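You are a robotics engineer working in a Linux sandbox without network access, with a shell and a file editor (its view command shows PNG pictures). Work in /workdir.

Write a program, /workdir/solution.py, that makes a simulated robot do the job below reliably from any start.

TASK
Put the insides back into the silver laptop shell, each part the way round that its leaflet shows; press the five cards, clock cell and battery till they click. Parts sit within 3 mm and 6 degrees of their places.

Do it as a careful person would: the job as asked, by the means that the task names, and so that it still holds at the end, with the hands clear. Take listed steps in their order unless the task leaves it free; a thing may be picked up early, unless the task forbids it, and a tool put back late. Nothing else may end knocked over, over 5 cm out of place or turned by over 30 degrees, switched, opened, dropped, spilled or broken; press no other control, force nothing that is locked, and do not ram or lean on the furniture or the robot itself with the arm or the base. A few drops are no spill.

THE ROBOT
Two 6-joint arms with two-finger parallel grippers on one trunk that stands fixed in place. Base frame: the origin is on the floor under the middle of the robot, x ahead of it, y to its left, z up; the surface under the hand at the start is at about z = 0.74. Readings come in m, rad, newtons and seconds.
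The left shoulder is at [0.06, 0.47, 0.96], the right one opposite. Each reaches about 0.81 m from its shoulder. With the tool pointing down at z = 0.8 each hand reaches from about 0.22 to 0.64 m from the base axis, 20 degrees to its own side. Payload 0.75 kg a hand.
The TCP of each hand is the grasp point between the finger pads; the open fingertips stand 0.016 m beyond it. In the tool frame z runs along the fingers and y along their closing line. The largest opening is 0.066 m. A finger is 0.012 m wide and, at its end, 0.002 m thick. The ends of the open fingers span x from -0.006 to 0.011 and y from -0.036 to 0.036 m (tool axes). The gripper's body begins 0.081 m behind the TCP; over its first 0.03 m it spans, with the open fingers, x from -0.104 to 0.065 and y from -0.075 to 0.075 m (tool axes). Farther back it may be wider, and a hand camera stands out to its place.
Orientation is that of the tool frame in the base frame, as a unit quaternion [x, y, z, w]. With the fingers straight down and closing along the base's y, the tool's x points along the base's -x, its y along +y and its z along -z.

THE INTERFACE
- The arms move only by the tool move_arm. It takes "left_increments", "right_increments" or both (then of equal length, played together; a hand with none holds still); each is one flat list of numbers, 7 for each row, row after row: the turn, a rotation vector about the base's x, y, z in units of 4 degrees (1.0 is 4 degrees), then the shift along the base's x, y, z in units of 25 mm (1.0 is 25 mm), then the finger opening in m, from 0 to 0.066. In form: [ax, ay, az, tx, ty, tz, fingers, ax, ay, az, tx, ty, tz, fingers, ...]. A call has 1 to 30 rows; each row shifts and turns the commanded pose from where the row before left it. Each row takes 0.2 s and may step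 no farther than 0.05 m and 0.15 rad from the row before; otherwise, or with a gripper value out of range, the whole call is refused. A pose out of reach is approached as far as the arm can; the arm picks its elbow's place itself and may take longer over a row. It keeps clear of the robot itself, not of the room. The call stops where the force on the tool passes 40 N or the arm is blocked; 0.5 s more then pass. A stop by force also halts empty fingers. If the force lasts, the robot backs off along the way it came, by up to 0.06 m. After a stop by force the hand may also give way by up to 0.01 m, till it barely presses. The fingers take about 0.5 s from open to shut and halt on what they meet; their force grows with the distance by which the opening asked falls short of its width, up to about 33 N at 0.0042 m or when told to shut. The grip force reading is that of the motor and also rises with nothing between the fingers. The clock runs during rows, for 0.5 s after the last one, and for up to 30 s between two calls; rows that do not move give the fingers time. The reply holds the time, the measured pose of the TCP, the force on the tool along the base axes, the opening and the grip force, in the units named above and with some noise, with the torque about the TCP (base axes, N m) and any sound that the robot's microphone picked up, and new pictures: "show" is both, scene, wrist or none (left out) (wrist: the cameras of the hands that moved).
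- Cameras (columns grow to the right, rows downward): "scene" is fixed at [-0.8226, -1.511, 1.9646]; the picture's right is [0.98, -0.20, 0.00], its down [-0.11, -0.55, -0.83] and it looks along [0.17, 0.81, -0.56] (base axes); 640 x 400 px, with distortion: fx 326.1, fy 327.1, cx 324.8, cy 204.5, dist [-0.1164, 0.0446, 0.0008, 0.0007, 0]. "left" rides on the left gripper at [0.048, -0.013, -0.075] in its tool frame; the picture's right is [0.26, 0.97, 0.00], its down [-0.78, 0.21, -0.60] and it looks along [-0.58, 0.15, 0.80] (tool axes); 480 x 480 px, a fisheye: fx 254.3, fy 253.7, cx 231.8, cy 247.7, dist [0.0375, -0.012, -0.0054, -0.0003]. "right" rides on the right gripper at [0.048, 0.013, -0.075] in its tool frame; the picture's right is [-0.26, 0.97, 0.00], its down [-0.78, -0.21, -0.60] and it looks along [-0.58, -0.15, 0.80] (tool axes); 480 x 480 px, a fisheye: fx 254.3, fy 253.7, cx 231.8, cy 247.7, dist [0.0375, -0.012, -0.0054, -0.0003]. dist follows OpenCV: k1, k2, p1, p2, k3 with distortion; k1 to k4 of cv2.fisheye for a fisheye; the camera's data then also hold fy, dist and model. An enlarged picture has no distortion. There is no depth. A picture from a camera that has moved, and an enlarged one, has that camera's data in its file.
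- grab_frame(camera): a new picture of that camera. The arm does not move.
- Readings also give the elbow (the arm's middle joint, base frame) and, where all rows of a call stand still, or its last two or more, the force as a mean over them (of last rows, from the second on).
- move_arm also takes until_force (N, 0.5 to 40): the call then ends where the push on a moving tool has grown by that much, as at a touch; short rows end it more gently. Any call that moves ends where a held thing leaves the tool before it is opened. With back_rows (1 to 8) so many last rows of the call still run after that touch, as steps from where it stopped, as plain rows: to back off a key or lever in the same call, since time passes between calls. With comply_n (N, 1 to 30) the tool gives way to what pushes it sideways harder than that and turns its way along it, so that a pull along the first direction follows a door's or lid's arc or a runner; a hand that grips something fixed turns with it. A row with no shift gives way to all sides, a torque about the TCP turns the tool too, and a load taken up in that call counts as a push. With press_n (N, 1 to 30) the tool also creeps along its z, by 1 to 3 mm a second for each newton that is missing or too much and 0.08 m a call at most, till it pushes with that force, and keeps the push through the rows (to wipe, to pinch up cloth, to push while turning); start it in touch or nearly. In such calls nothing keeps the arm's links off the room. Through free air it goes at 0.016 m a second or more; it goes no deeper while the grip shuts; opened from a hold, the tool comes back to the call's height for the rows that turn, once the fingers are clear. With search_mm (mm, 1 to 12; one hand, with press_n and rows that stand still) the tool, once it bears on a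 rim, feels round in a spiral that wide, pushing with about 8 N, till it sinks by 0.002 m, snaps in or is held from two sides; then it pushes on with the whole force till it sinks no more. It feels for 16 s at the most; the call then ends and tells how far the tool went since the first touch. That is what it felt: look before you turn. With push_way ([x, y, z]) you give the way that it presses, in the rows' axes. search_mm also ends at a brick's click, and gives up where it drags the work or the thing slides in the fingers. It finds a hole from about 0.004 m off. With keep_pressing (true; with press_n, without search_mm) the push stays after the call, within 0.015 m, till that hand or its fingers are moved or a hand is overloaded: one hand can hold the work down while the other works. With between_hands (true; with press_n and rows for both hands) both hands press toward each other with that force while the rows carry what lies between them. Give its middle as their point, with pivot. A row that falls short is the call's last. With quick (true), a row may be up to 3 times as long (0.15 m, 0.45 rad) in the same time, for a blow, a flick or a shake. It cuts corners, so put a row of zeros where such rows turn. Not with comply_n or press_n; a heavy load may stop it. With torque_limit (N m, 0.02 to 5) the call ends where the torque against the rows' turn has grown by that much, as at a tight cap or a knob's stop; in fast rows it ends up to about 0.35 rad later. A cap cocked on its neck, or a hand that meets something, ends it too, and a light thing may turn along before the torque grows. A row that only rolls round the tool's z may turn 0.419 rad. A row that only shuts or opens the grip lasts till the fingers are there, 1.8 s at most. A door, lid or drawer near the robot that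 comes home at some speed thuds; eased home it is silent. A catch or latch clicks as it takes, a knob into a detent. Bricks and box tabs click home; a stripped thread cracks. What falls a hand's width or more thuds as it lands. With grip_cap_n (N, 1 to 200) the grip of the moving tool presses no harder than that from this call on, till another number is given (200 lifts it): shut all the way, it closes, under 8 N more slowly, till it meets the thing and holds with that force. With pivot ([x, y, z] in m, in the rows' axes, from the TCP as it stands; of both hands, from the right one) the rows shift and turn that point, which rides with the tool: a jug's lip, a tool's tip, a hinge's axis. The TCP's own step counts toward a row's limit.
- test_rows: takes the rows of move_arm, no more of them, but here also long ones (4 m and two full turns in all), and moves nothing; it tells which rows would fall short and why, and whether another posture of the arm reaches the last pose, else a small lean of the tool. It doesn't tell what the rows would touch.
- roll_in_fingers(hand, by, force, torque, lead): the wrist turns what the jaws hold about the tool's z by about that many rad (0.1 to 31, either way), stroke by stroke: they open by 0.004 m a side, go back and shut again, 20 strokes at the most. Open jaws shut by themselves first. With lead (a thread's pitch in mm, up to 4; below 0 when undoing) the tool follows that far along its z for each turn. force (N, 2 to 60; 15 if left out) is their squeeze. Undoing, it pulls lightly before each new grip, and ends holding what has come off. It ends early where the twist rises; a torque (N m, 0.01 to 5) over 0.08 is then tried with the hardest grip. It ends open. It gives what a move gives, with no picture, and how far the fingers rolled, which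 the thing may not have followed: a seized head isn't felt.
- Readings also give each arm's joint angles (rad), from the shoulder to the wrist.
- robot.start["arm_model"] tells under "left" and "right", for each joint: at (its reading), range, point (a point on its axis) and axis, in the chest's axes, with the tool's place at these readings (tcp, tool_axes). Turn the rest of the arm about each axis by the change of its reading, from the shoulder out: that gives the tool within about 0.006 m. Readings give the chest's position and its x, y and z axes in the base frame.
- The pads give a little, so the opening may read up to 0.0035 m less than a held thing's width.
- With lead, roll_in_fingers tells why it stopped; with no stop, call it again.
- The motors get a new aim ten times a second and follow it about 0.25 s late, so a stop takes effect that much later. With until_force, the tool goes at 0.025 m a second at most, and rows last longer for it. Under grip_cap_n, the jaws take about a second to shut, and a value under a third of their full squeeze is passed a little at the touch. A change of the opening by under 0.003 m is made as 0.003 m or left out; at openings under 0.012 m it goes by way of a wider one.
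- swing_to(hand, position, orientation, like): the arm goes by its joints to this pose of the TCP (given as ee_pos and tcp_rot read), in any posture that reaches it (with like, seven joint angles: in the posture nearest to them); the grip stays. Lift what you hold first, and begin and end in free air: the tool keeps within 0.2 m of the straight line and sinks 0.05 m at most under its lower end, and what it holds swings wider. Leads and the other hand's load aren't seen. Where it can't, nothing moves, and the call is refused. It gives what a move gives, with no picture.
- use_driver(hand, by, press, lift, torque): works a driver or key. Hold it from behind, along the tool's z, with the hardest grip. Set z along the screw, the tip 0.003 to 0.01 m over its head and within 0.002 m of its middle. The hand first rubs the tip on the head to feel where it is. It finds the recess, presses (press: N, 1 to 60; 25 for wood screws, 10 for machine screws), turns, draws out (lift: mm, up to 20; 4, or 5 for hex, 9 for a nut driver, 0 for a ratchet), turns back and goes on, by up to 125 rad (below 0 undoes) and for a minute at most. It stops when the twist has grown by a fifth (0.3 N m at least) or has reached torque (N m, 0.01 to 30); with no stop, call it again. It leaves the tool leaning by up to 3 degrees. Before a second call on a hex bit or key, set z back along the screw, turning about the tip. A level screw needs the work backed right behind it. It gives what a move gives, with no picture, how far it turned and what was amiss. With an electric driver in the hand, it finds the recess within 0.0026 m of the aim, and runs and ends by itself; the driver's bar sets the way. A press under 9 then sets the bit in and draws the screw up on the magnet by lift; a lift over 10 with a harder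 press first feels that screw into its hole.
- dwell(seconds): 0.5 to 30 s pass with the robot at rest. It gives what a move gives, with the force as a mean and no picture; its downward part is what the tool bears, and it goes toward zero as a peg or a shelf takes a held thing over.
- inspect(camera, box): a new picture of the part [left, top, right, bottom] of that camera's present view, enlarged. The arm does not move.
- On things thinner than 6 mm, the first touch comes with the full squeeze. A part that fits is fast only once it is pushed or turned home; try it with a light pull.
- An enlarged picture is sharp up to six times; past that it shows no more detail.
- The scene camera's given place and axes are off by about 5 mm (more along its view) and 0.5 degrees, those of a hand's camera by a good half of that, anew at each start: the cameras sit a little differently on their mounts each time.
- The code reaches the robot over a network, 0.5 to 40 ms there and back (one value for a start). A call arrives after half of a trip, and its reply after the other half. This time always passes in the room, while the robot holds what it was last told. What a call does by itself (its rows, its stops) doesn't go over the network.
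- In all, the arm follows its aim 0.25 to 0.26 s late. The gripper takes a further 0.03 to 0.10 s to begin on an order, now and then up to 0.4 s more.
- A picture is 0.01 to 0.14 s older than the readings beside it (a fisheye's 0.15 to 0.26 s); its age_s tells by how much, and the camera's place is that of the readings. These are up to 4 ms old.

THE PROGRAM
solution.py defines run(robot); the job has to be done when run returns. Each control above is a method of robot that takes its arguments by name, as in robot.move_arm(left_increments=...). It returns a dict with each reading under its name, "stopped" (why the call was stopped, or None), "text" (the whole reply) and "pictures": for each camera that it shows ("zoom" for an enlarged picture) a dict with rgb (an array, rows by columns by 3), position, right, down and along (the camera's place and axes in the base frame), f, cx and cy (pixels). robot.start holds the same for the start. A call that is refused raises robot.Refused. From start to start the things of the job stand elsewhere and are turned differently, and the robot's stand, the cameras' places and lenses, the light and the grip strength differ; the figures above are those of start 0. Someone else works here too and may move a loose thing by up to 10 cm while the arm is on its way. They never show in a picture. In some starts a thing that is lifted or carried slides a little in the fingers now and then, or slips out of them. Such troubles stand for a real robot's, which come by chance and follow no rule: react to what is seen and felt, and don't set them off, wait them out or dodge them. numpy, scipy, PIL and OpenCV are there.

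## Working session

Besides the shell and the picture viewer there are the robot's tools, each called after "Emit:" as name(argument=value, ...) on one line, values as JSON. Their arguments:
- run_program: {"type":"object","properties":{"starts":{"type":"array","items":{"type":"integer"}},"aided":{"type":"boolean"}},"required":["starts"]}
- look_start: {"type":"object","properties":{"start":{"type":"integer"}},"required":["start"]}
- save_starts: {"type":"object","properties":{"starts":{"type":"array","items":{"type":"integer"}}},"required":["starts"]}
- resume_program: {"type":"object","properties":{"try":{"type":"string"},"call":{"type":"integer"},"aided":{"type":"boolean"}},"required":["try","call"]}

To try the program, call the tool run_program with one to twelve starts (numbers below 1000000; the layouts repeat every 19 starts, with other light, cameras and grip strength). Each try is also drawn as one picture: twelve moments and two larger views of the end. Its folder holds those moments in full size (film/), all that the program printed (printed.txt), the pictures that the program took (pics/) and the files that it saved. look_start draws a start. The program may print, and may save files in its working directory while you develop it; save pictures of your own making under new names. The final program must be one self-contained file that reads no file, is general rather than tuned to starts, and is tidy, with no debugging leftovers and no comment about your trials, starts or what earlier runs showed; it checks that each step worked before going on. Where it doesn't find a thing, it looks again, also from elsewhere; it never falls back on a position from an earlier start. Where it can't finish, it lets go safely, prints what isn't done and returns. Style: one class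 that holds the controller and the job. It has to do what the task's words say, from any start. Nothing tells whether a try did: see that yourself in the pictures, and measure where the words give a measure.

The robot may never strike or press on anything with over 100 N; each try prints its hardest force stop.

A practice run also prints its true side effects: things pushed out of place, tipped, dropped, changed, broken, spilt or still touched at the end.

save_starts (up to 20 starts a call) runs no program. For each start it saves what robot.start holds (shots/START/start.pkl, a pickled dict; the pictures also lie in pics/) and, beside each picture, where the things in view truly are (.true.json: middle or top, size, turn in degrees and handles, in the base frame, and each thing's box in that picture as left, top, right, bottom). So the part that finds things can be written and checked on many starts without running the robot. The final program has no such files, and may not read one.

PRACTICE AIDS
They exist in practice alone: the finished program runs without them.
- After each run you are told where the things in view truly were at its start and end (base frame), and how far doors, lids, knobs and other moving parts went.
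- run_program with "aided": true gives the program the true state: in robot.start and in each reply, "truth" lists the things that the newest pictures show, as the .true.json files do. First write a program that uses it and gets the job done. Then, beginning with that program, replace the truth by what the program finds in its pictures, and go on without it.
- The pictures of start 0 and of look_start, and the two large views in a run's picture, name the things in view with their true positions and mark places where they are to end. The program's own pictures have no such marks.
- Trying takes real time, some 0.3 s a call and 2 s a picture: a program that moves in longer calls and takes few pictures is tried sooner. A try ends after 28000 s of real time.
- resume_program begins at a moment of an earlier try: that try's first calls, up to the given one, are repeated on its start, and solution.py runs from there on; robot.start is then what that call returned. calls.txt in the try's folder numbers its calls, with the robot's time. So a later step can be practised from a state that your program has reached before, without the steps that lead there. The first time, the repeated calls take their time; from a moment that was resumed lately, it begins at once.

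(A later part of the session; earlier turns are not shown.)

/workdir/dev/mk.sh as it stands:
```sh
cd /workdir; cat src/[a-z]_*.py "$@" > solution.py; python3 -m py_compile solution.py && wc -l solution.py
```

```bash
cd /workdir; cat src/a_geom.py src/b_models.py
```

```text
from contextlib import suppress
from functools import cache
from heapq import heappop, heappush
from itertools import pairwise, product
from types import SimpleNamespace

import cv2
import numpy as np
from numpy.lib.stride_tricks import sliding_window_view
from scipy.ndimage import gaussian_filter1d
from scipy.optimize import least_squares
from scipy.spatial.transform import Rotation

MM = 1e-3
DEG = np.pi / 180
UP = np.array([0., 0., 1.])


def turn(vector):
    return cv2.Rodrigues(np.asarray(vector, float))[0]


def turn_vector(matrix):
    return Rotation.from_matrix(matrix[:3, :3]).as_rotvec()


def pose(position=(0, 0, 0), rotation=None):
    matrix = np.eye(4)
    matrix[:3, 3] = position
    if rotation is not None:
        matrix[:3, :3] = rotation
    return matrix


def flat(x, y, z, yaw=0.):
    return pose((x, y, z), turn(UP * yaw))


def inverse(matrix):
    return pose(-matrix[:3, 3] @ matrix[:3, :3], matrix[:3, :3].T)


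def apply(matrix, points):
    """Points moved by a pose, or by each of many poses."""
    origin = matrix[:3, 3] if matrix.ndim == 2 else matrix[..., None, :3, 3]
    return np.asarray(points) @ np.swapaxes(matrix[..., :3, :3], -1, -2) + origin


def shifted(matrix, shift):
    return pose(matrix[:3, 3] + shift, matrix[:3, :3])


def nudged(matrix, step):
    """The pose moved by a shift and a turn about its own origin, both in the outer axes."""
    return pose(matrix[:3, 3] + step[:3], turn(step[3:]) @ matrix[:3, :3])


def squared(matrix):
    """A pose rid of the rounding errors of many products."""
    return pose(matrix[:3, 3], turn(turn_vector(matrix)))


def difference(goal, start):
    return np.r_[goal[:3, 3] - start[:3, 3], turn_vector(goal[:3, :3] @ start[:3, :3].T)]


def yaw_of(matrix):
    return np.arctan2(matrix[1, 0] - matrix[0, 1], matrix[0, 0] + matrix[1, 1])


def wrap(angle):
    return (angle + np.pi) % (2 * np.pi) - np.pi


def norm(vector):
    return np.linalg.norm(vector, axis=-1)


def unit(vector):
    return vector / np.maximum(norm(vector), 1e-12)[..., None]


def tool_axes(heading, lean=0., roll=0.):
    """Tool rotation: fingers down, leaning toward `heading`, closing across it."""
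    return turn(UP * heading) @ turn([0, -lean, 0]) @ turn([roll, 0, 0]) @ np.diag([-1., 1., -1.])


# Arm geometry. Joint angles are those of the right arm; the left arm's are mirrored on reading.
HANDS = ('left', 'right')
SHOULDER = {'left': np.array([.06, .47, .96]), 'right': np.array([.06, -.47, .96])}
MIRROR = {'left': np.array([-1, 1, 1, -1, 1, -1]), 'right': np.ones(6)}
UPPER_ARM, CRANK, FOREARM, HAND = np.hypot(.3, .06), np.arctan2(.06, .3), .3, .1995
LOW = np.array([-1.9, -1.815, CRANK + .23, -2.5, .18, -3.054])
HIGH = np.array([1.9, 1.222, 3.107, 2.5, 2.199, 3.054])
FLANGE = np.array([[0., 0, 1], [0, 1, 0], [-1, 0, 0]])


def forward(hand, q):
    """Tool pose and Jacobian at the joint angles q."""
    waist = turn([0, 0, q[0]])
    elbow = SHOULDER[hand] + UPPER_ARM * waist @ [np.sin(q[1] + CRANK), 0, np.cos(q[1] + CRANK)]
    forearm = waist @ turn([0, q[1] + q[2] - np.pi / 2, 0])
    wrist = elbow + FOREARM * forearm[:, 0]
    palm = forearm @ turn([q[3], 0, 0]) @ turn([0, q[4], 0])
    tcp = wrist + HAND * palm[:, 0]
    axes = np.array([UP, waist[:, 1], waist[:, 1], forearm[:, 0], palm[:, 1], palm[:, 0]])
    points = np.array([SHOULDER[hand], SHOULDER[hand], elbow, wrist, wrist, wrist])
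    jacobian = np.vstack([np.cross(axes, tcp - points).T, axes.T])
    return pose(tcp, palm @ turn([q[5], 0, 0]) @ FLANGE), jacobian


def backward(hand, tool, near=None):
    """Joint angles of one or many tool poses, with the wrist bent down (or as at `near`); NaN beyond reach."""
    x, y, z = np.moveaxis(tool[..., :3, 3] - HAND * tool[..., :3, 2] - SHOULDER[hand], -1, 0)
    bend = (x * x + y * y + z * z - UPPER_ARM ** 2 - FOREARM ** 2) / (2 * UPPER_ARM * FOREARM)
    bend = np.arccos(np.where(np.abs(bend) <= 1, bend, np.nan))
    waist = np.arctan2(y, x)
    upper = np.arctan2(np.hypot(x, y), z) - np.arctan2(FOREARM * np.sin(bend), UPPER_ARM + FOREARM * np.cos(bend))
    along = np.stack([np.sin(upper + bend) * np.cos(waist), np.sin(upper + bend) * np.sin(waist), np.cos(upper + bend)], -1)
    across = np.stack([-np.sin(waist), np.cos(waist), 0 * waist], -1)
    rest = np.stack([along, across, np.cross(along, across)], -2) @ tool[..., :3, :3] @ FLANGE.T
    q = np.stack([waist, upper - CRANK, bend + CRANK, np.arctan2(rest[..., 1, 0], -rest[..., 2, 0]),
                  np.arccos(np.clip(rest[..., 0, 0], -1, 1)), np.arctan2(rest[..., 0, 1], rest[..., 0, 2])], -1)
    if near is not None and abs(wrap(q[3] - near[3])) > np.pi / 2 and q[4] + near[4] < .8:
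        q[3:] = wrap(q[3] + np.pi), -q[4], wrap(q[5] + np.pi)
    return q


def leeway(q):
    """How far joint angles stay from their limits and from a stretched elbow or wrist; negative beyond."""
    return np.nan_to_num(np.minimum(q - LOW, HIGH - q).min(-1), nan=-1)


STIFFNESS = np.array([43., 265, 227, 78, 37, 10.4])


def slack(hand, q):
    """Where the joints' aims lie from their angles: the sag, and half the width of the friction band."""
    tool, jacobian = forward(hand, q)
    lever = np.cross(tool[:3, 2], jacobian[3:].T)[:, 2]
    forearm = np.sin(q[1] + q[2])
    shoulder = 15 * np.sin(q[1] + CRANK) + 12 * forearm + 5 * lever[1]
    sag = -np.array([0, shoulder, 10 * forearm + 3 * lever[2], 0, 4 * lever[4], 0])
    return sag * 1e-3, np.array([3.8, 1.5 + .44 * abs(shoulder), 5, 1.5, 1, 4]) * 1e-3
# What the things look like: upright prisms, in mm, each in its own frame with z = 0 at its underside.
COLOURS = {
    'soot': (27, 27, 26), 'black': (58, 58, 57), 'grey': (127, 125, 123), 'silver': (159, 155, 148), 'steel': (162, 167, 169),
    'metal': (182, 181, 174), 'chrome': (211, 208, 203), 'white': (228, 227, 223), 'cream': (224, 220, 196),
    'brass': (160, 156, 132), 'tan': (125, 110, 95), 'gold': (175, 150, 85), 'yellow': (232, 193, 62), 'copper': (165, 101, 60), 'red': (152, 78, 75),
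    'rose': (161, 71, 92), 'pink': (209, 154, 161), 'green': (68, 115, 76), 'blue': (70, 101, 142), 'mat': (82, 115, 142),
    'slate': (112, 114, 116)}


def prism(points, low, high, colour):
    return [SimpleNamespace(outline=np.array(points, float) * MM, low=low * MM, high=high * MM, colour=colour)]


def box(x, y, length, width, low, high, colour, radius=0):
    angles = (np.arange(4)[:, None] + ([.1, .5, .9] if radius else [.5])).ravel() * np.pi / 2
    rays = np.c_[np.cos(angles), np.sin(angles)]
    return prism((x, y) + np.sign(rays) * (length / 2 - radius, width / 2 - radius) + rays * radius, low, high, colour)


def oval(x, y, length, width, low, high, colour):
    angles = np.arange(24) * np.pi / 12
    return prism(np.c_[x + np.cos(angles) * length / 2, y + np.sin(angles) * width / 2], low, high, colour)


def disc(x, y, diameter, low, high, colour):
    return oval(x, y, diameter, diameter, low, high, colour)


def bar(start, end, width, low, high, colour):
    along = unit(np.subtract(end, start, dtype=float)) * width / 2
    across = np.array([-along[1], along[0]])
    return prism([start - across, end - across, end + across, start + across], low, high, colour)


def pocket(x, y, length, width, arm, thick, low, high, colour):
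    """Four corner brackets round an opening."""
    return join(box(x + i * (length + thick - arm) / 2, y + j * (width + thick) / 2, arm + thick, thick, low, high, colour)
                + box(x + i * (length + thick) / 2, y + j * (width - arm) / 2, thick, arm, low, high, colour)
                for i in SIDES for j in SIDES)


def level(solid, z):
    return np.c_[solid.outline, np.full(len(solid.outline), z)]


def corners(solids):
    return np.vstack([level(solid, z) for solid in solids for z in (solid.low, solid.high)])


def moved(solids, place):
    return join(prism(apply(place, level(solid, 0))[:, :2] / MM, *(place[2, 3] + np.array([solid.low, solid.high])) / MM, solid.colour)
                for solid in solids)


def join(groups):
    return [solid for group in groups for solid in group]


SIDES = (-1, 1)
SHAPES = {
    'shell': (
        box(0, 0, 370, 245, 1, 4, 'silver')
        + box(0, 121.3, 370, 2.4, 4, 15.5, 'steel') + box(-183.8, 0, 2.4, 245, 4, 15.5, 'steel')
        + box(-28, -121.3, 314, 2.4, 4, 15.5, 'steel') + box(165, -121.3, 40, 2.4, 4, 15.5, 'steel')
        + box(183.8, 94.7, 2.4, 55.6, 4, 15.5, 'steel')
        + join(disc(x, y, 8, 4, 7.8, 'black') + disc(x, y, 4.8, 7.8, 7.8, 'gold') for x, y in (
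            (-88, 58.8), (-30, 31.8), (43, 58.8), (27, 21.8), (-40.1, -35.2), (27, -66.2), (-40.1, -88.2), (-88, -110.2)))
        + join(disc(x, y, 8, 4, 7.8, 'black') + disc(x, y, 3.4, 7.8, 13, 'gold') for x, y in ((-88, -8.2), (43, -110.2)))
        + join(disc(-105, y, 3.5, 4, 14.7, 'gold') for y in (54.8, 8.8))
        + join(box(i * 162.5, 96.1, 36.8, 38.6, 4, 9.8, 'black') + pocket(i * 122, 96, 25.2, 39.2, 6, 2.1, 4, 9.4, 'black')
               + join(disc(i * 151, 96.1 + j * 12, 3.3, 9.8, 15.5, 'gold') for j in SIDES) for i in SIDES)
        + pocket(0, 94.8, 205.4, 45.3, 10, 2.1, 4, 12.3, 'black') + box(50, 70.1, 25.3, 3.7, 4, 11.8, 'black')
        + pocket(-143, -66.2, 71.2, 101.2, 10, 2.3, 4, 9.5, 'black') + box(-143, -12.5, 40, 5.8, 4, 10.8, 'black')
        + pocket(92, -92.1, 61.2, 43.2, 6, 2.2, 4, 8.3, 'black')
        + pocket(164, -92.1, 27.2, 43.2, 6, 2.2, 4, 8.3, 'black')
        + pocket(136.6, -108.2, 13.3, 17.3, 3.2, 2, 4, 8.7, 'black')
        + join(box(118.1, 1.9 + j * 64.8, 123.4, 2.3, 4, 11.2, 'black') + box(63, 1.9 + j * 64.8, 14, 2.3, 11.2, 17.5, 'black')
               + box(63, 1.9 + j * 62.5, 14, 7, 17.5, 19, 'metal') for j in SIDES)
        + box(54.2, 1.9, 4.4, 43.7, 4, 13.6, 'black')),
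    'board': (
        box(0, -.1, 145, 183, 0, 1.8, 'blue') + box(0, 0, 26, 26, 1.8, 16, 'soot')
        + join(disc(x, y, 9.1, 1.8, 1.8, 'copper') + disc(x, y, 4.6, 1.8, 1.8, 'blue') for x, y in ((-65.5, 17.2), (65.5, -85)))
        + box(-35.5, 57.4, 42.2, 42.2, 1.8, 5.1, 'rose') + pocket(-35.5, 57.4, 36.2, 36.2, 5.2, 2.2, 5.1, 7.2, 'rose')
        + join(disc(-35.5, 57.4 + j * 27, 8, 1.8, 8.2, 'grey') + disc(-35.5, 57.4 + j * 27, 2.8, 8.2, 15, 'grey') for j in SIDES)
        + join(box(x, y, length - 5, width - 5, 1.8, 5.1, 'black') + pocket(x, y, length + .8, width + .8, 3.9, 2.3, 1.8, 7.9, 'cream')
               + box(x - length / 2 - 2.6, y, 4.4, width - 9, 1.8, 5.6, 'white') for x, y, length, width in (
                   (6.7, 57.4, 22, 42), (49.8, 47.5, 30, 68), (49.8, -40.8, 30, 68), (-41.5, -16.8, 30, 27), (-41.5, -63, 26, 22)))
        + disc(2.7, -63, 25.3, 1.8, 4.5, 'cream') + box(2.7, -63, 3.8, 11.8, 4.5, 4.5, 'gold')
        + join(disc(2.7 + i * 8.3, -63 + j * 8.3, 2.4, 4.5, 7.5, 'cream') for i in SIDES for j in SIDES)
        + join(box(x, y, 6.8, 6.8, 1.8, 5.1, 'grey') for x, y in ((-65.5, 63.5), (-65.5, 51.5), (-65.5, 39.5), (-47.5, 17.3)))),
    'chip': (
        box(0, 0, 34.8, 34.8, 0, 1.4, 'green') + box(0, 0, 12.5, 11, 1.4, 1.6, 'grey') + box(-1, 14, 16, 5, 1.4, 1.4, 'black')
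        + box(-4, -15.2, 3, 3, 1.4, 1.4, 'white') + prism([(-16.7, 16.7), (-16.7, 14.2), (-14.2, 16.7)], 1.4, 1.4, 'gold')),
    'memory': (
        box(0, 0, 30, 68, 0, 1.4, 'green') + box(-13.3, 0, 3, 63, 1.4, 1.4, 'gold')
        + join(box(3, j * y, 13.8, 12, 1.4, 2.8, 'black') for y in (8, 24) for j in SIDES) + box(4, 0, 9.1, 34.2, 2.8, 2.8, 'white')),
    'storage': (
        box(0, 0, 22, 42, 0, 1.4, 'black') + box(-9.3, 0, 3, 37, 1.4, 1.4, 'gold')
        + box(2, 0, 14, 36, 1.4, 3, 'black') + box(2, 0, 10.1, 33.1, 3, 3, 'white')),
    'modem': (
        box(0, 0, 26, 22, 0, 1.4, 'red') + box(-11.3, 0, 3, 17, 1.4, 1.4, 'gold')
        + box(2, 0, 18, 16, 1.4, 3, 'black') + box(2, 0, 14.1, 13.2, 3, 3, 'white')),
    'radio': (
        box(0, 0, 30, 27, 0, 1.4, 'green') + box(-13.3, 0, 3, 22, 1.4, 1.4, 'gold') + box(2, 0, 21.8, 20.8, 1.4, 3, 'chrome')),
    'cell': disc(0, 0, 20, 0, 3.2, 'metal'),
    'blower': (
        box(0, 0, 60, 60, 0, 10, 'black', 5) + disc(-2, 0, 17.3, 10, 10, 'white') + box(-27, 0, 5, 50.4, 10, 10, 'yellow')),
    'reader': (
        box(0, 0, 60, 42, 0, 1.4, 'green') + box(0, -4, 53.8, 32.8, 1.4, 8, 'chrome') + box(12, 16.8, 22, 4.8, 1.4, 4.4, 'cream')
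        + join(box(x, -4, 4.8, 13.8, 8, 8, 'black') for x in (-16, 0, 16))),
    'port': (
        box(0, 0, 26, 42, 0, 1.4, 'green') + box(-9, 0, 4, 16, 1.4, 4.2, 'cream')
        + join(box(5, j * 10, 15, 14, 1.4, 8, 'chrome') for j in SIDES)),
    'jack': box(0, 0, 12, 16, 0, 14.4, 'yellow', 1) + box(0, -5, 9, 3.9, 15, 15, 'black'),
    'speaker': box(0, 0, 24, 38, 0, 11.4, 'black', 3.3) + box(0, 0, 9.1, 19.1, 12.3, 12.3, 'chrome', 4.4),
    'hinge': (
        box(0, 0, 34, 38, 0, 2, 'brass', 3) + join(disc(-10, j * 12, 5, 2, 2, 'black') for j in SIDES)
        + box(1.5, 0, 15, 7.8, 9, 9, 'tan') + box(3, 0, 3.8, 11.8, 2, 12.6, 'brass') + box(12, 0, 5.3, 11.3, 6, 51.9, 'steel')),
    'caddy': (
        box(0, 0, 70, 100, 0, 9, 'black') + box(0, -2, 69, 95.2, 9.4, 9.4, 'chrome') + box(0, 48, 36, 3.2, 9, 9, 'gold')
        + disc(0, 31, 15.7, 9.4, 9.4, 'grey') + disc(0, 31, 12.8, 9.4, 9.4, 'chrome') + box(0, -12, 56, 58, 9.4, 9.4, 'white')),
    'drive': (
        box(1.3, 0, 126, 125.5, 0, 13, 'steel') + box(-63, 0, 2.8, 128, 0, 13.5, 'black') + box(3.4, 0, 62, 46, 13, 13, 'white')),
    'upright caddy': box(-.3, 0, 8.8, 100, 0, 70, 'black') + box(4.4, -2, .6, 95.2, .5, 69.5, 'chrome'),
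    'upright drive': box(0, 0, 13, 125.5, 0, 126, 'steel') + box(0, 0, 13.5, 128, 126, 128.7, 'black'),
    'battery': (
        box(0, 0, 204, 44.3, 0, 16, 'black', 4) + box(-24.2, 0, 84.3, 28.2, 18, 18, 'white') + box(50.8, -18, 26, 5.2, 18, 18, 'yellow')),
    'pipe': (
        box(-59, -1, 15, 60, 0, 11.5, 'copper') + box(56, 0, 28, 28, 7.5, 10.5, 'copper') + box(56, 0, 13.7, 66, 10.5, 11.8, 'steel')
        + join(disc(56, j * 27, 4.4, 11.8, 11.8, 'black') for j in SIDES)
        + join(bar(start, end, 7.7, 11.5, 14.2, 'copper') for start, end in pairwise(
            ((-59, -30.4), (-59, 20.8), (-51, 28), (-.6, 28), (9.1, 21.3), (23.1, 4.1), (34, 0), (69, 0))))),
}
FINGER = MM * np.array([(5, .2, 0), (-5, .2, 0), (5, 2, 0), (-5, 2, 0), (-40, 9, -95), (-40, 46, -95), (23, 9, -95), (23, 46, -95)])


def fingers(tip, gap, margin=0.):
    """The corners of both fingers."""
    grown = (FINGER[:, None] + margin * np.array([(1, 1, 1), (1, -1, 1), (-1, -1, 1), (-1, 1, 1)])).reshape(-1, 3)
    return [apply(tip, (grown + (0, gap / 2, 0)) * (1, side, 1)) for side in SIDES]


def finger_skin():
    """Points on the surface of one finger, close together at its end."""
    rings = []
    for depth in (0, 2, 5, 9, 14, 20, 28, 38, 50, 62, 80):
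        across = np.linspace(-5 - .37 * depth, 5 + .19 * depth + 4 * (depth > 40), 7)
        inner, outer = .2 + .1 * depth, 2 + .45 * depth
        rings += [(x, y, -depth) for x in across for y in (inner, outer)] + [(x, (inner + outer) / 2, -depth) for x in across[[0, -1]]]
    return MM * np.array(rings)


SKIN = finger_skin()
BODY = MM * np.array([(x, y, z) for x in np.linspace(-107, 62, 7) for y in np.linspace(-75, 75, 5) for z in (-97, -127)])


def gripper(gap):
    return np.vstack([(SKIN + (0, gap / 2, 0)) * (1, side, 1) for side in SIDES] + [BODY])


def clearance(points, things, most=.012):
    """The least distance, up to `most`, from each set of points to the things."""
    flat_points = points.reshape(-1, 3)
    least = np.full(len(flat_points), most)
    for thing in things:
        hull = apply(thing.pose, corners(thing.solids))
        near = np.flatnonzero(np.all((flat_points < hull.max(0) + most) & (flat_points > hull.min(0) - (most, most, 1)), 1))
        local = apply(inverse(thing.pose), flat_points[near])
        for solid in thing.solids if len(near) else []:
            close = np.all((local[:, :2] > solid.outline.min(0) - most) & (local[:, :2] < solid.outline.max(0) + most), 1)
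            close &= local[:, 2] < solid.high + most
            normals = unit(np.roll(solid.outline, -1, 0) - solid.outline) @ [[0, -1], [1, 0]]
            aside = (local[close, :2] @ normals.T - (solid.outline * normals).sum(1)).max(1)
            least[near[close]] = np.minimum(least[near[close]], np.maximum(aside, local[close, 2] - solid.high))
    return least.reshape(points.shape[:-1]).min(-1)


# The leaflet's steps: each part, what it sits on, and its place there (x, y, z in mm, turn in degrees).
STEPS = (
    ('blower', 'shell', -128, 31.8, 4, 0), ('jack', 'shell', 136.6, -108.2, 4, 0), ('board', 'shell', -22.5, -25.3, 7.8, 0),
    ('chip', 'board', -35.5, 57.4, 5.6, 0), ('pipe', 'board', -91.5, 57.4, -2, 0),
    ('memory', 'board', 49.8, 47.5, 5.1, 0), ('memory', 'board', 49.8, -40.8, 5.1, 0), ('cell', 'board', 2.7, -63, 4.5, 0),
    ('modem', 'board', -41.5, -63, 5.1, 0), ('radio', 'board', -41.5, -16.8, 5.1, 0), ('storage', 'board', 6.7, 57.4, 5.1, 0),
    ('port', 'shell', 164, -92.1, 4, 0), ('reader', 'shell', 92, -92.1, 4, 0),
    ('caddy', 'shell', -143, -66.2, 4, 0), ('drive', 'shell', 120.7, 1.9, 4, 180),
    ('speaker', 'shell', -122, 96, 4, 0), ('speaker', 'shell', 122, 96, 4, 0), ('battery', 'shell', 0, 94.8, 4, 0),
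    ('hinge', 'shell', -161, 96.1, 9.8, 180), ('hinge', 'shell', 161, 96.1, 9.8, 0))
CARDS = ('memory', 'storage', 'modem', 'radio')
THIN = (*CARDS, 'chip', 'cell')
CLICKING = (*CARDS, 'cell', 'battery')
UNDER = {**dict.fromkeys(THIN, ['board']), 'pipe': ['blower', 'chip']}
EQUAL_TURNS = {'speaker': (0, 180), 'cell': range(0, 360, 15)}
PEDESTAL = .0135

# The two hinges differ only in the mottling of their plates: this is the right one's less the left one's, along one side, 2 mm a cell.
MOTTLING = np.array([[int(digit) - 4 for digit in row] for row in (
    '344344346434445', '223344357643456', '654465324653335', '555564113653213', '235455125564334')])

# Where to pinch each part: x, y, the closing line's direction, the width there, the fingertips' height, and a cost.
PINCHES = {
    'blower': [(0, y, 0, 60, 3, abs(y) / 20) for y in (-10, 0, 10)] + [(x, 0, 90, 60, 3, abs(x) / 20) for x in (-10, 0, 10)],
    'jack': [(0, 0, 0, 12, 6.5, 0), (0, 0, 90, 16, 6.5, .2)],
    'board': [(0, 0, 0, 26, 5, 0), (0, 0, 90, 26, 5, 0)],
    'chip': [(0, 0, 0, 34.8, -.6, 0), (0, 0, 90, 34.8, -.6, .2)],
    'pipe': [(-20, 28, 90, 7.7, 9.5, .2), (-10, 28, 90, 7.7, 9.5, 0), (16, 12.7, 39, 7.7, 9.5, .3)],
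    'memory': [(0, y, 0, 30, -.3, abs(y) / 20) for y in (-12, 0, 12)],
    'storage': [(0, 0, 0, 22, -.3, .6), (0, 0, 90, 42, -.3, 0)],
    'modem': [(0, 0, 0, 26, -.3, .6), (0, 0, 90, 22, -.3, 0)],
    'radio': [(0, 0, 0, 30, -.3, .6), (0, 0, 90, 27, -.3, 0)],
    'cell': [(0, 0, direction, 20, .3, 0) for direction in range(0, 180, 30)],
    'port': [(5, 0, 90, 34, 2.5, 0), (5, -10, 0, 15, 4.6, .8), (5, 10, 0, 15, 4.6, .8)],
    'reader': [(0, -4, 0, 53.8, 2.5, .2), (-8, -4, 90, 32.8, 2.5, 0)],
    'speaker': [(0, 0, 0, 24, 4, 0), (0, 0, 90, 38, 6, .1), (0, 0, 0, 24, 6, .2)],
    'battery': [(x, 0, 90, 44, z, abs(x) / 20 + (z < 7)) for x in (-20, -10, 0, 10, 20) for z in (2, 9.5)],
    'hinge': [(12, 0, 0, 6, 25, 0), (12, 0, 90, 12, 25, .2)],
    'upright caddy': [(0, 0, 0, 9.4, 48, 0)],
    'upright drive': [(0, 0, 0, 13, 104, 0)],
}
TOWING = {'battery': [(x, 0, 90, 44, 9.5, .5) for x in (-90, -70, -45, 45, 70, 90)]}

# The squeeze in N, the height of what guides a part into its place, and how far above its place it may be let go.
HANDLING = {kind: SimpleNamespace(squeeze=squeeze, rim=rim * MM, drop=drop * MM) for kinds, squeeze, rim, drop in (
    (CARDS, 12, 2.8, 1.6), (['chip'], 12, 1.8, 1.2), (['cell'], 10, 3, 1.3), (['blower'], 20, 10.7, 0), (['board'], 200, 5.2, 0),
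    (['pipe'], 20, 6, 0), (['jack', 'port', 'reader'], 15, 4.7, 0), (['speaker'], 25, 5.7, 0), (['hinge'], 15, 5.7, 0),
    (['battery'], 200, 8.3, 4.5), (['upright caddy'], 200, 5.5, 1.8), (['upright drive'], 200, 7.2, 1.8)) for kind in kinds}

# A small part that slips out of the fingers may land on its back, where it shows no marks, and the jack also on a side.
FALLEN = {'fallen ' + kind: kind for kind in (*THIN, 'blower', 'port', 'reader', 'speaker', 'jack')}
SHAPES.update({name: moved(SHAPES[kind][:1], flat(0, 0, max(solid.high for solid in SHAPES[kind]) - SHAPES[kind][0].high))
               for name, kind in FALLEN.items()})
SHAPES.update({'sidelong jack': box(0, 0, 14.4, 16, 0, 12, 'yellow', 1), 'endwise jack': box(0, 0, 14.4, 12, 0, 16, 'yellow', 1)})
FALLEN.update({'sidelong jack': 'jack', 'endwise jack': 'jack'})
HANDLING.update({name: HANDLING[kind] for name, kind in FALLEN.items()})
PINCHES.update({
    name: [(*np.roll((end * max(0, size[axis] / 2 - 9), 0), axis), 90 - 90 * axis, size[1 - axis], -.3 if kind in THIN else 4, 0)
           for size in [np.ptp(SHAPES[name][0].outline, axis=0) / MM] for axis in (0, 1) for end in SIDES]
    for name, kind in FALLEN.items()})


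def footprint(solids, spacing=.008):
    """Points all over the underside of a shape's hull."""
    hull = cv2.convexHull(np.float32(corners(solids)[:, :2]))
    rim = [np.linspace(a, b, int(norm(b - a) / spacing * 2) + 1, endpoint=False) for a, b in pairwise([*hull[:, 0], hull[0, 0]])]
    inner = [(x, y) for x in np.arange(-.12, .12, spacing) for y in np.arange(-.12, .12, spacing)
             if cv2.pointPolygonTest(hull, (x, y), False) > 0]
    return np.pad(np.vstack([*rim, inner]), ((0, 0), (0, 1)))


def ways(kind, tips, widths, costs, rough=False):
    """Grips in a part's own frame: fingertip poses, widths, costs and the points of the just opened gripper."""
    points = [apply(tip, gripper(width + 3 * MM)) + UP * HANDLING[kind].drop for tip, width in zip(tips, widths)]
    return SimpleNamespace(tips=np.array(tips), widths=np.array(widths), costs=np.array(costs), points=np.array(points),
                           rough=np.full(len(tips), rough))


@cache
def grips(kind, rough=False):
    """All ways to pinch a part. Rough ones may be askew to its sides, too flat for the camera or, to tow it, far off its middle."""
    found, pinches, askew = [], PINCHES[kind] + TOWING.get(kind, []) * rough, (-30, -15, 0, 15, 30) if rough else (0,)
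    pad = MM * np.array([(x, 0, -depth) for x in np.linspace(-5, 5, 21) for depth in np.arange(0, 3, .5)])
    for (x, y, direction, width, height, cost), skew, side, lean in product(pinches, askew, SIDES, range(-36, 55 if rough else 37, 6)):
        top = max(solid.high for solid in SHAPES[kind] if cv2.pointPolygonTest(np.float32(solid.outline), (x * MM, y * MM), True) > -.004)
        axes = tool_axes((direction + skew + 90 * side) * DEG, lean * DEG)
        points = pad @ axes.T
        z = height * MM - points[:, 2].min()
        middle = points[points[:, 2] + z < top].mean(0)
        width = width / np.cos(skew * DEG) + 14 * abs(np.tan(skew * DEG))
        found.append((pose((x * MM - middle[0], y * MM - middle[1], z), axes), width * MM, cost + (lean / 50) ** 2 + abs(skew) / (3 if kind in TOWING else 10)))
    room = clearance(ways(kind, *zip(*found)).points, [SimpleNamespace(solids=SHAPES[kind], pose=np.eye(4))])
    return ways(kind, *zip(*(way for way, free in zip(found, room) if free > .3 * MM and way[1] < .062)), rough)


# The caddy and the drive are wider than the fingers open. Each is pushed till its foot, its +x end, meets the shell, is tipped up
# there, taken by its faces, set on its foot at a slant some way short of its place, lowered, and nudged home.
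PLATES = {'caddy': MM * np.array([70, 100, 9.4]), 'drive': MM * np.array([128.7, 127, 13.2])}
SHORT = {'caddy': .0065, 'drive': .026}
SLANT = 45 * DEG


def tipped(kind, angle):
    """A plate tipped up about the lower edge of its foot."""
    foot = flat(PLATES[kind][0] / 2, 0, 0)
    return foot @ pose(rotation=turn([0, angle, 0])) @ inverse(foot)


def upright(kind):
    """The frame of a plate's upright shape in its own."""
    return pose(PLATES[kind] * (.5, 0, .5), turn([0, -np.pi / 2, 0]))


def halves(kind, side):
    """Half a plate's length and width when it is pushed toward one of its four sides, and the opening to push it with."""
    length, width = PLATES[kind][side % 2] / 2, PLATES[kind][1 - side % 2] / 2
    return length, width, np.minimum(2 * width - .018, .066)


@cache
def pushers(kind, heights, shut):
    """Poses of fingertips that push along x on a plate's edge at x = 0, some mm above its underside, and their costs.
    Open fingers push side by side, shut ones with the back of one of them."""
    tips, costs, ridges = [], [], np.linspace(FINGER[[2, 3]], FINGER[[7, 5]], 200).reshape(-1, 3)
    for height, heading, lean in product(heights, np.radians((90, -90) if shut else (0, 180)), range(-24, 49, 12)):
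        axes = tool_axes(heading, lean * DEG)
        points = np.vstack([ridges, ridges * (1, -1, 1)]) @ axes.T
        z = height * MM - points[:, 2].min()
        points = points[points[:, 2] + z < PLATES[kind][2]]
        tips.append(pose((-points[:, 0].max(), -points[:, 1].mean(), z), axes))
        costs.append(((lean - 12 * np.cos(heading)) / 30) ** 2 + (height - heights[0]) / 2)
    return np.array(tips), np.array(costs)


def lever_point(kind, angle, height):
    """Where a point on a plate's rear end gets to when the plate is tipped up with its foot against a stop."""
    length, _, thickness = PLATES[kind]
    return apply(tipped(kind, angle), (-length / 2, 0, height)) - (thickness * np.sin(angle), 0, 0)


@cache
def levers(kind, step):
    """Ways for the open fingers to tip a plate up by the pad of one of them, the tool rolling along for part of the way."""
    paths, costs = [], []
    for side, lean, follow in product(SIDES, (0, 15, 30, -15), (50, 40, 30)):
        paths.append([])
        for angle in np.radians(np.arange(0, 91, step)):
            axes = turn([0, min(angle, follow * DEG) - 14 * DEG, 0]) @ tool_axes(side * np.pi / 2, lean * DEG)
            point = lever_point(kind, angle, .003 + .005 * abs(np.sin(lean * DEG)))
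            paths[-1].append(pose(point - side * axes[:, 1] * .033, axes))
        costs.append(abs(lean) / 20 + (50 - follow) / 10)
    return np.array(paths), np.array(costs)


def twist(starts, ends):
    """The steady motion between places (x + i y, yaw) in the plane: the way in the mover's own axes, and the turn."""
    angle = wrap((ends - starts)[..., 1].real)
    return (ends - starts)[..., 0] * np.exp(-1j * (starts[..., 1] + angle / 2)) / np.sinc(angle / 2 / np.pi), angle


def glide(start, way, angle, shares):
    """The positions and headings, as complex numbers, at shares of a steady motion."""
    way, angle = way[..., None] * shares, angle[..., None] * shares
    return start[0] + way * np.exp(1j * (start[1] + angle / 2)) * np.sinc(angle / 2 / np.pi), np.exp(1j * (start[1] + angle))


def level_poses(positions, headings, z):
    matrices = np.tile(flat(0, 0, z), (len(positions), 1, 1))
    for column, values in ((0, headings), (1, 1j * headings), (3, positions)):
        matrices[:, 0, column], matrices[:, 1, column] = values.real, values.imag
    return matrices


def thrust(kind, way, angle):
    """How to push a plate through steady motions: toward which side, where across it, and how near that comes to slipping."""
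    side = np.rint(np.angle(way) / np.pi * 2).astype(int) % 4
    way = way / 1j ** side + 1e-9
    length, width, gap = halves(kind, side)
    across = -((length ** 2 + width ** 2 / 3) * angle + length * way.imag) / way.real
    play = width - gap / 2 - .007
    return side, np.clip(across, -play, play), np.maximum(np.abs(way.imag) / (.005 + .1 * way.real), np.abs(across) / (width - .012))
```

```bash
cd /workdir; bash dev/mk.sh dev/dbg.py dev/job.py dev/full1.py; cat dev/dbg.py dev/job.py dev/full1.py
```

```text
2113 solution.py

import pickle,time,os,sys,traceback
np.set_printoptions(precision=1,suppress=True,linewidth=220)
LOG=open('log.txt','w');VIEWS=[];NC=[0];VERB=[0];LOC=[0];LIMIT=[1800,700];LAST=[0];REC=[0]
def log(*a): print(NC[0],*a,file=LOG,flush=True)
def pack(v):
    d=dict(vars(v));d.pop('plan',0);d['image']=(np.clip(np.exp(v.image[...,:3])-14+.5,0,255).astype(np.uint8),v.image[...,3]>.5);return d
class Spy:
    def __init__(s,r): s.r=r;s.start=r.start;s.Refused=r.Refused;s.truth=[]
    def __getattr__(s,k):
        def f(**kw):
            if NC[0]>LIMIT[0] or time.process_time()>LIMIT[1]: print('WATCHDOG');raise KeyboardInterrupt
            NC[0]+=1;o=getattr(s.r,k)(**kw);s.truth=o.get('truth') or s.truth
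            if o.get('stopped'): log('   STOPPED',o['stopped'])
            for l in o['text'].split('\n'):
                if l.strip() and not l.startswith(('clock','left_','right_','chest ','left joints','right joints','stopped','stops so')) and k not in('inspect','grab_frame'): log('   TEXT',l[:300])
            return o
        return f
def d6(d): return '[%.1f %.1f %.1f | %.1f %.1f %.1f]'%(*d[:3]*1e3,*d[3:]/DEG)
_fit=fit;QUIET=[0]
def fit(solids,guess,views,doubt,error=4*MM):
    f=LAST[0]=_fit(solids,guess,views,doubt,error)
    if not QUIET[0]:
        k=([k for k,s in SHAPES.items() if len(s)==len(solids) and s[0].high==solids[0].high and np.allclose(np.ptp(s[0].outline,axis=0),np.ptp(solids[0].outline,axis=0))]+['?'])[0]
        log('     fit',k,'q%.2f n%d'%(f.quality,f.count),d6(difference(inverse(guess)@f.pose,np.eye(4))),'z%.1f'%(f.pose[2,3]*1e3-740))
        pickle.dump((NC[0],k,[pack(v) for v in views],solids,guess,f.pose,doubt,error),open('fit%04d_%d.pkl'%(NC[0],len(VIEWS)),'wb'));VIEWS.append(0)
    return f
_marking=marking
def marking(view,solid,place):
    m=_marking(view,solid,place);log('   marking %.2f'%m,solid.colour);pickle.dump((NC[0],'mark',[pack(view)],[solid],place,place,0,0),open('mark%04d.pkl'%NC[0],'wb'));return m
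def trace(a,name,show=None,quiet=False):
    f=getattr(a,name)
    def g(*x,**k):
        log(' >',name,*[getattr(v,'kind',v) for v in x if isinstance(v,str) or hasattr(v,'kind')]) if not show else 0
        QUIET[0]+=quiet
        try: r=f(*x,**k)
        except RuntimeError as e: log('  SETBACK in',name,e);raise
        finally: QUIET[0]-=quiet
        if show and show(r,*x): log('  ',name,show(r,*x))
        return r
    setattr(a,name,g)
def save(a,tag):
    pickle.dump(({k:v for k,v in vars(a).items() if k not in('robot','reading','troubles') and not callable(v)},NC[0]),open('state%04d.pkl'%NC[0],'wb'));log('STATE',tag,'t=%.0f cpu=%.0f'%(a.reading['clock'],time.process_time()))
def begin(robot,state=None):
    spy=Spy(robot)
    if state:
        d,n=pickle.load(open('/workdir/runs/'+state,'rb'));NC[0]=n
        a=LaptopAssembler(SimpleNamespace(Refused=robot.Refused,start=pickle.load(open('/workdir/shots/0/start.pkl','rb'))));vars(a).update(d);a.robot=spy;a.reading=robot.start
    else: a=LaptopAssembler(spy)
    for p in a.parts: p.solids=SHAPES[p.kind]
    for n in('calibrate','sweep','spot'): trace(a,n,quiet=True)
    for n in('pick','insert','put_down','stand_up','lay_down','nudge','review','follow_shell','tip_over'): trace(a,n)
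    ch=a.chart
    a.chart=lambda V:(pickle.dump(([pack(v) for v in V],NC[0],a.shell.pose,spy.truth),open('V%04d.pkl'%NC[0],'wb')),ch(V))
    lo=a.locate
    def locate(p,*x):
        save(a,p.kind);QUIET[0]+=p.kind not in('hinge','upright caddy','upright drive')
        try: lo(p,*x)
        except RuntimeError as e: log('  SETBACK in locate',e);raise
        finally: QUIET[0]=0
        log('  at',d6(difference(p.pose,flat(0,0,.74))),*[(t['centre'],t['yaw'],t['tilt']) for t in spy.truth if p.kind.split()[-1] in t['name']])
    a.locate=locate
    trace(a,'shove',lambda r,p,w:'%s %.1f to %s'%(w.hand,norm((w.places[-1]-w.places[0])[:3,3])*1e3,d6(difference(p.pose,flat(0,0,.74)))))
    trace(a,'make_room')
    trace(a,'examine',lambda r,p,*x:'%s %s q%.2f %s %s'%(p.kind,bool(r),REC[0].quality,d6(difference(REC[0].pose,flat(0,0,.74))),[(t['centre'],t['yaw'],t['tilt']) for t in spy.truth if p.kind.split()[-1] in t['name']]) if not r or a.dropped&{p.kind.split()[-1]} else '')
    trace(a,'recognise',lambda r,*x:REC.__setitem__(0,r) or '')
    lg=a.let_go
    a.let_go=lambda:(log('LETGO',traceback.format_exc().strip().split('\n')[-1][:200]),lg())
    trace(a,'route',lambda r,p,*x:'%s c%.1f %s w%.0f tip%s lean%.0f %s'%(p.kind,r.cost,r.hand,r.width*1e3,r.tip[:3,3]*1e3,np.degrees(np.arcsin(r.tip[2,0])),'' if r.relay is None else 'RELAY %s %s'%(d6(difference(r.relay,flat(0,0,.74))),'TOW' if r.towed else 'ROUGH' if r.rough else '')))
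    trace(a,'pinch',lambda r,h,p:'gap %.1f F %.1f'%(r*1e3,a.reading[h+'_finger_force']))
    trace(a,'lower',lambda r,h,g,*x:'h %.1f miss %s bear %.1f/%.1f'%(r*1e3,a.steering(h,g)[0]*1e3,a.bearing(h),x[-1]))
    st=a.steering;last=[0]
    def steering(h,g):
        r=st(h,g)
        if VERB[0] and last[0]!=NC[0]: last[0]=NC[0];log('       .',r[0]*1e3,'%.1f'%a.bearing(h))
        return r
    a.steering=steering
    trace(a,'hop',lambda r,h,g,*x:'miss %s'%(a.steering(h,g)[0]*1e3))
    trace(a,'press',lambda r,p:'%s %s'%(p.kind,p.clicked))
    trace(a,'inspect',lambda r,p:'%s %s %s'%(p.kind,r,d6(difference(LAST[0].pose,np.eye(4)))+d6(difference(inverse(p.base.pose@p.home)@p.pose,np.eye(4)))))
    trace(a,'register',lambda r,*x:LOC.__setitem__(0,r) or '')
    return a
def report(a):
    save(a,'end');print('t=%.0f'%a.reading['clock'],'NOT DONE:',[(p.kind,p.trouble) for p in a.parts if not a.done(p)])
def job(a,parts):
    for p in parts:
        if p.kind=='caddy' and FRESH[0]: a.sweep()
        if not a.done(p): a.work_on(p)
    report(a)
FRESH=[1]
def run(robot):
    a=begin(robot)
    try: a.run()
    except KeyboardInterrupt: pass
    report(a)
```

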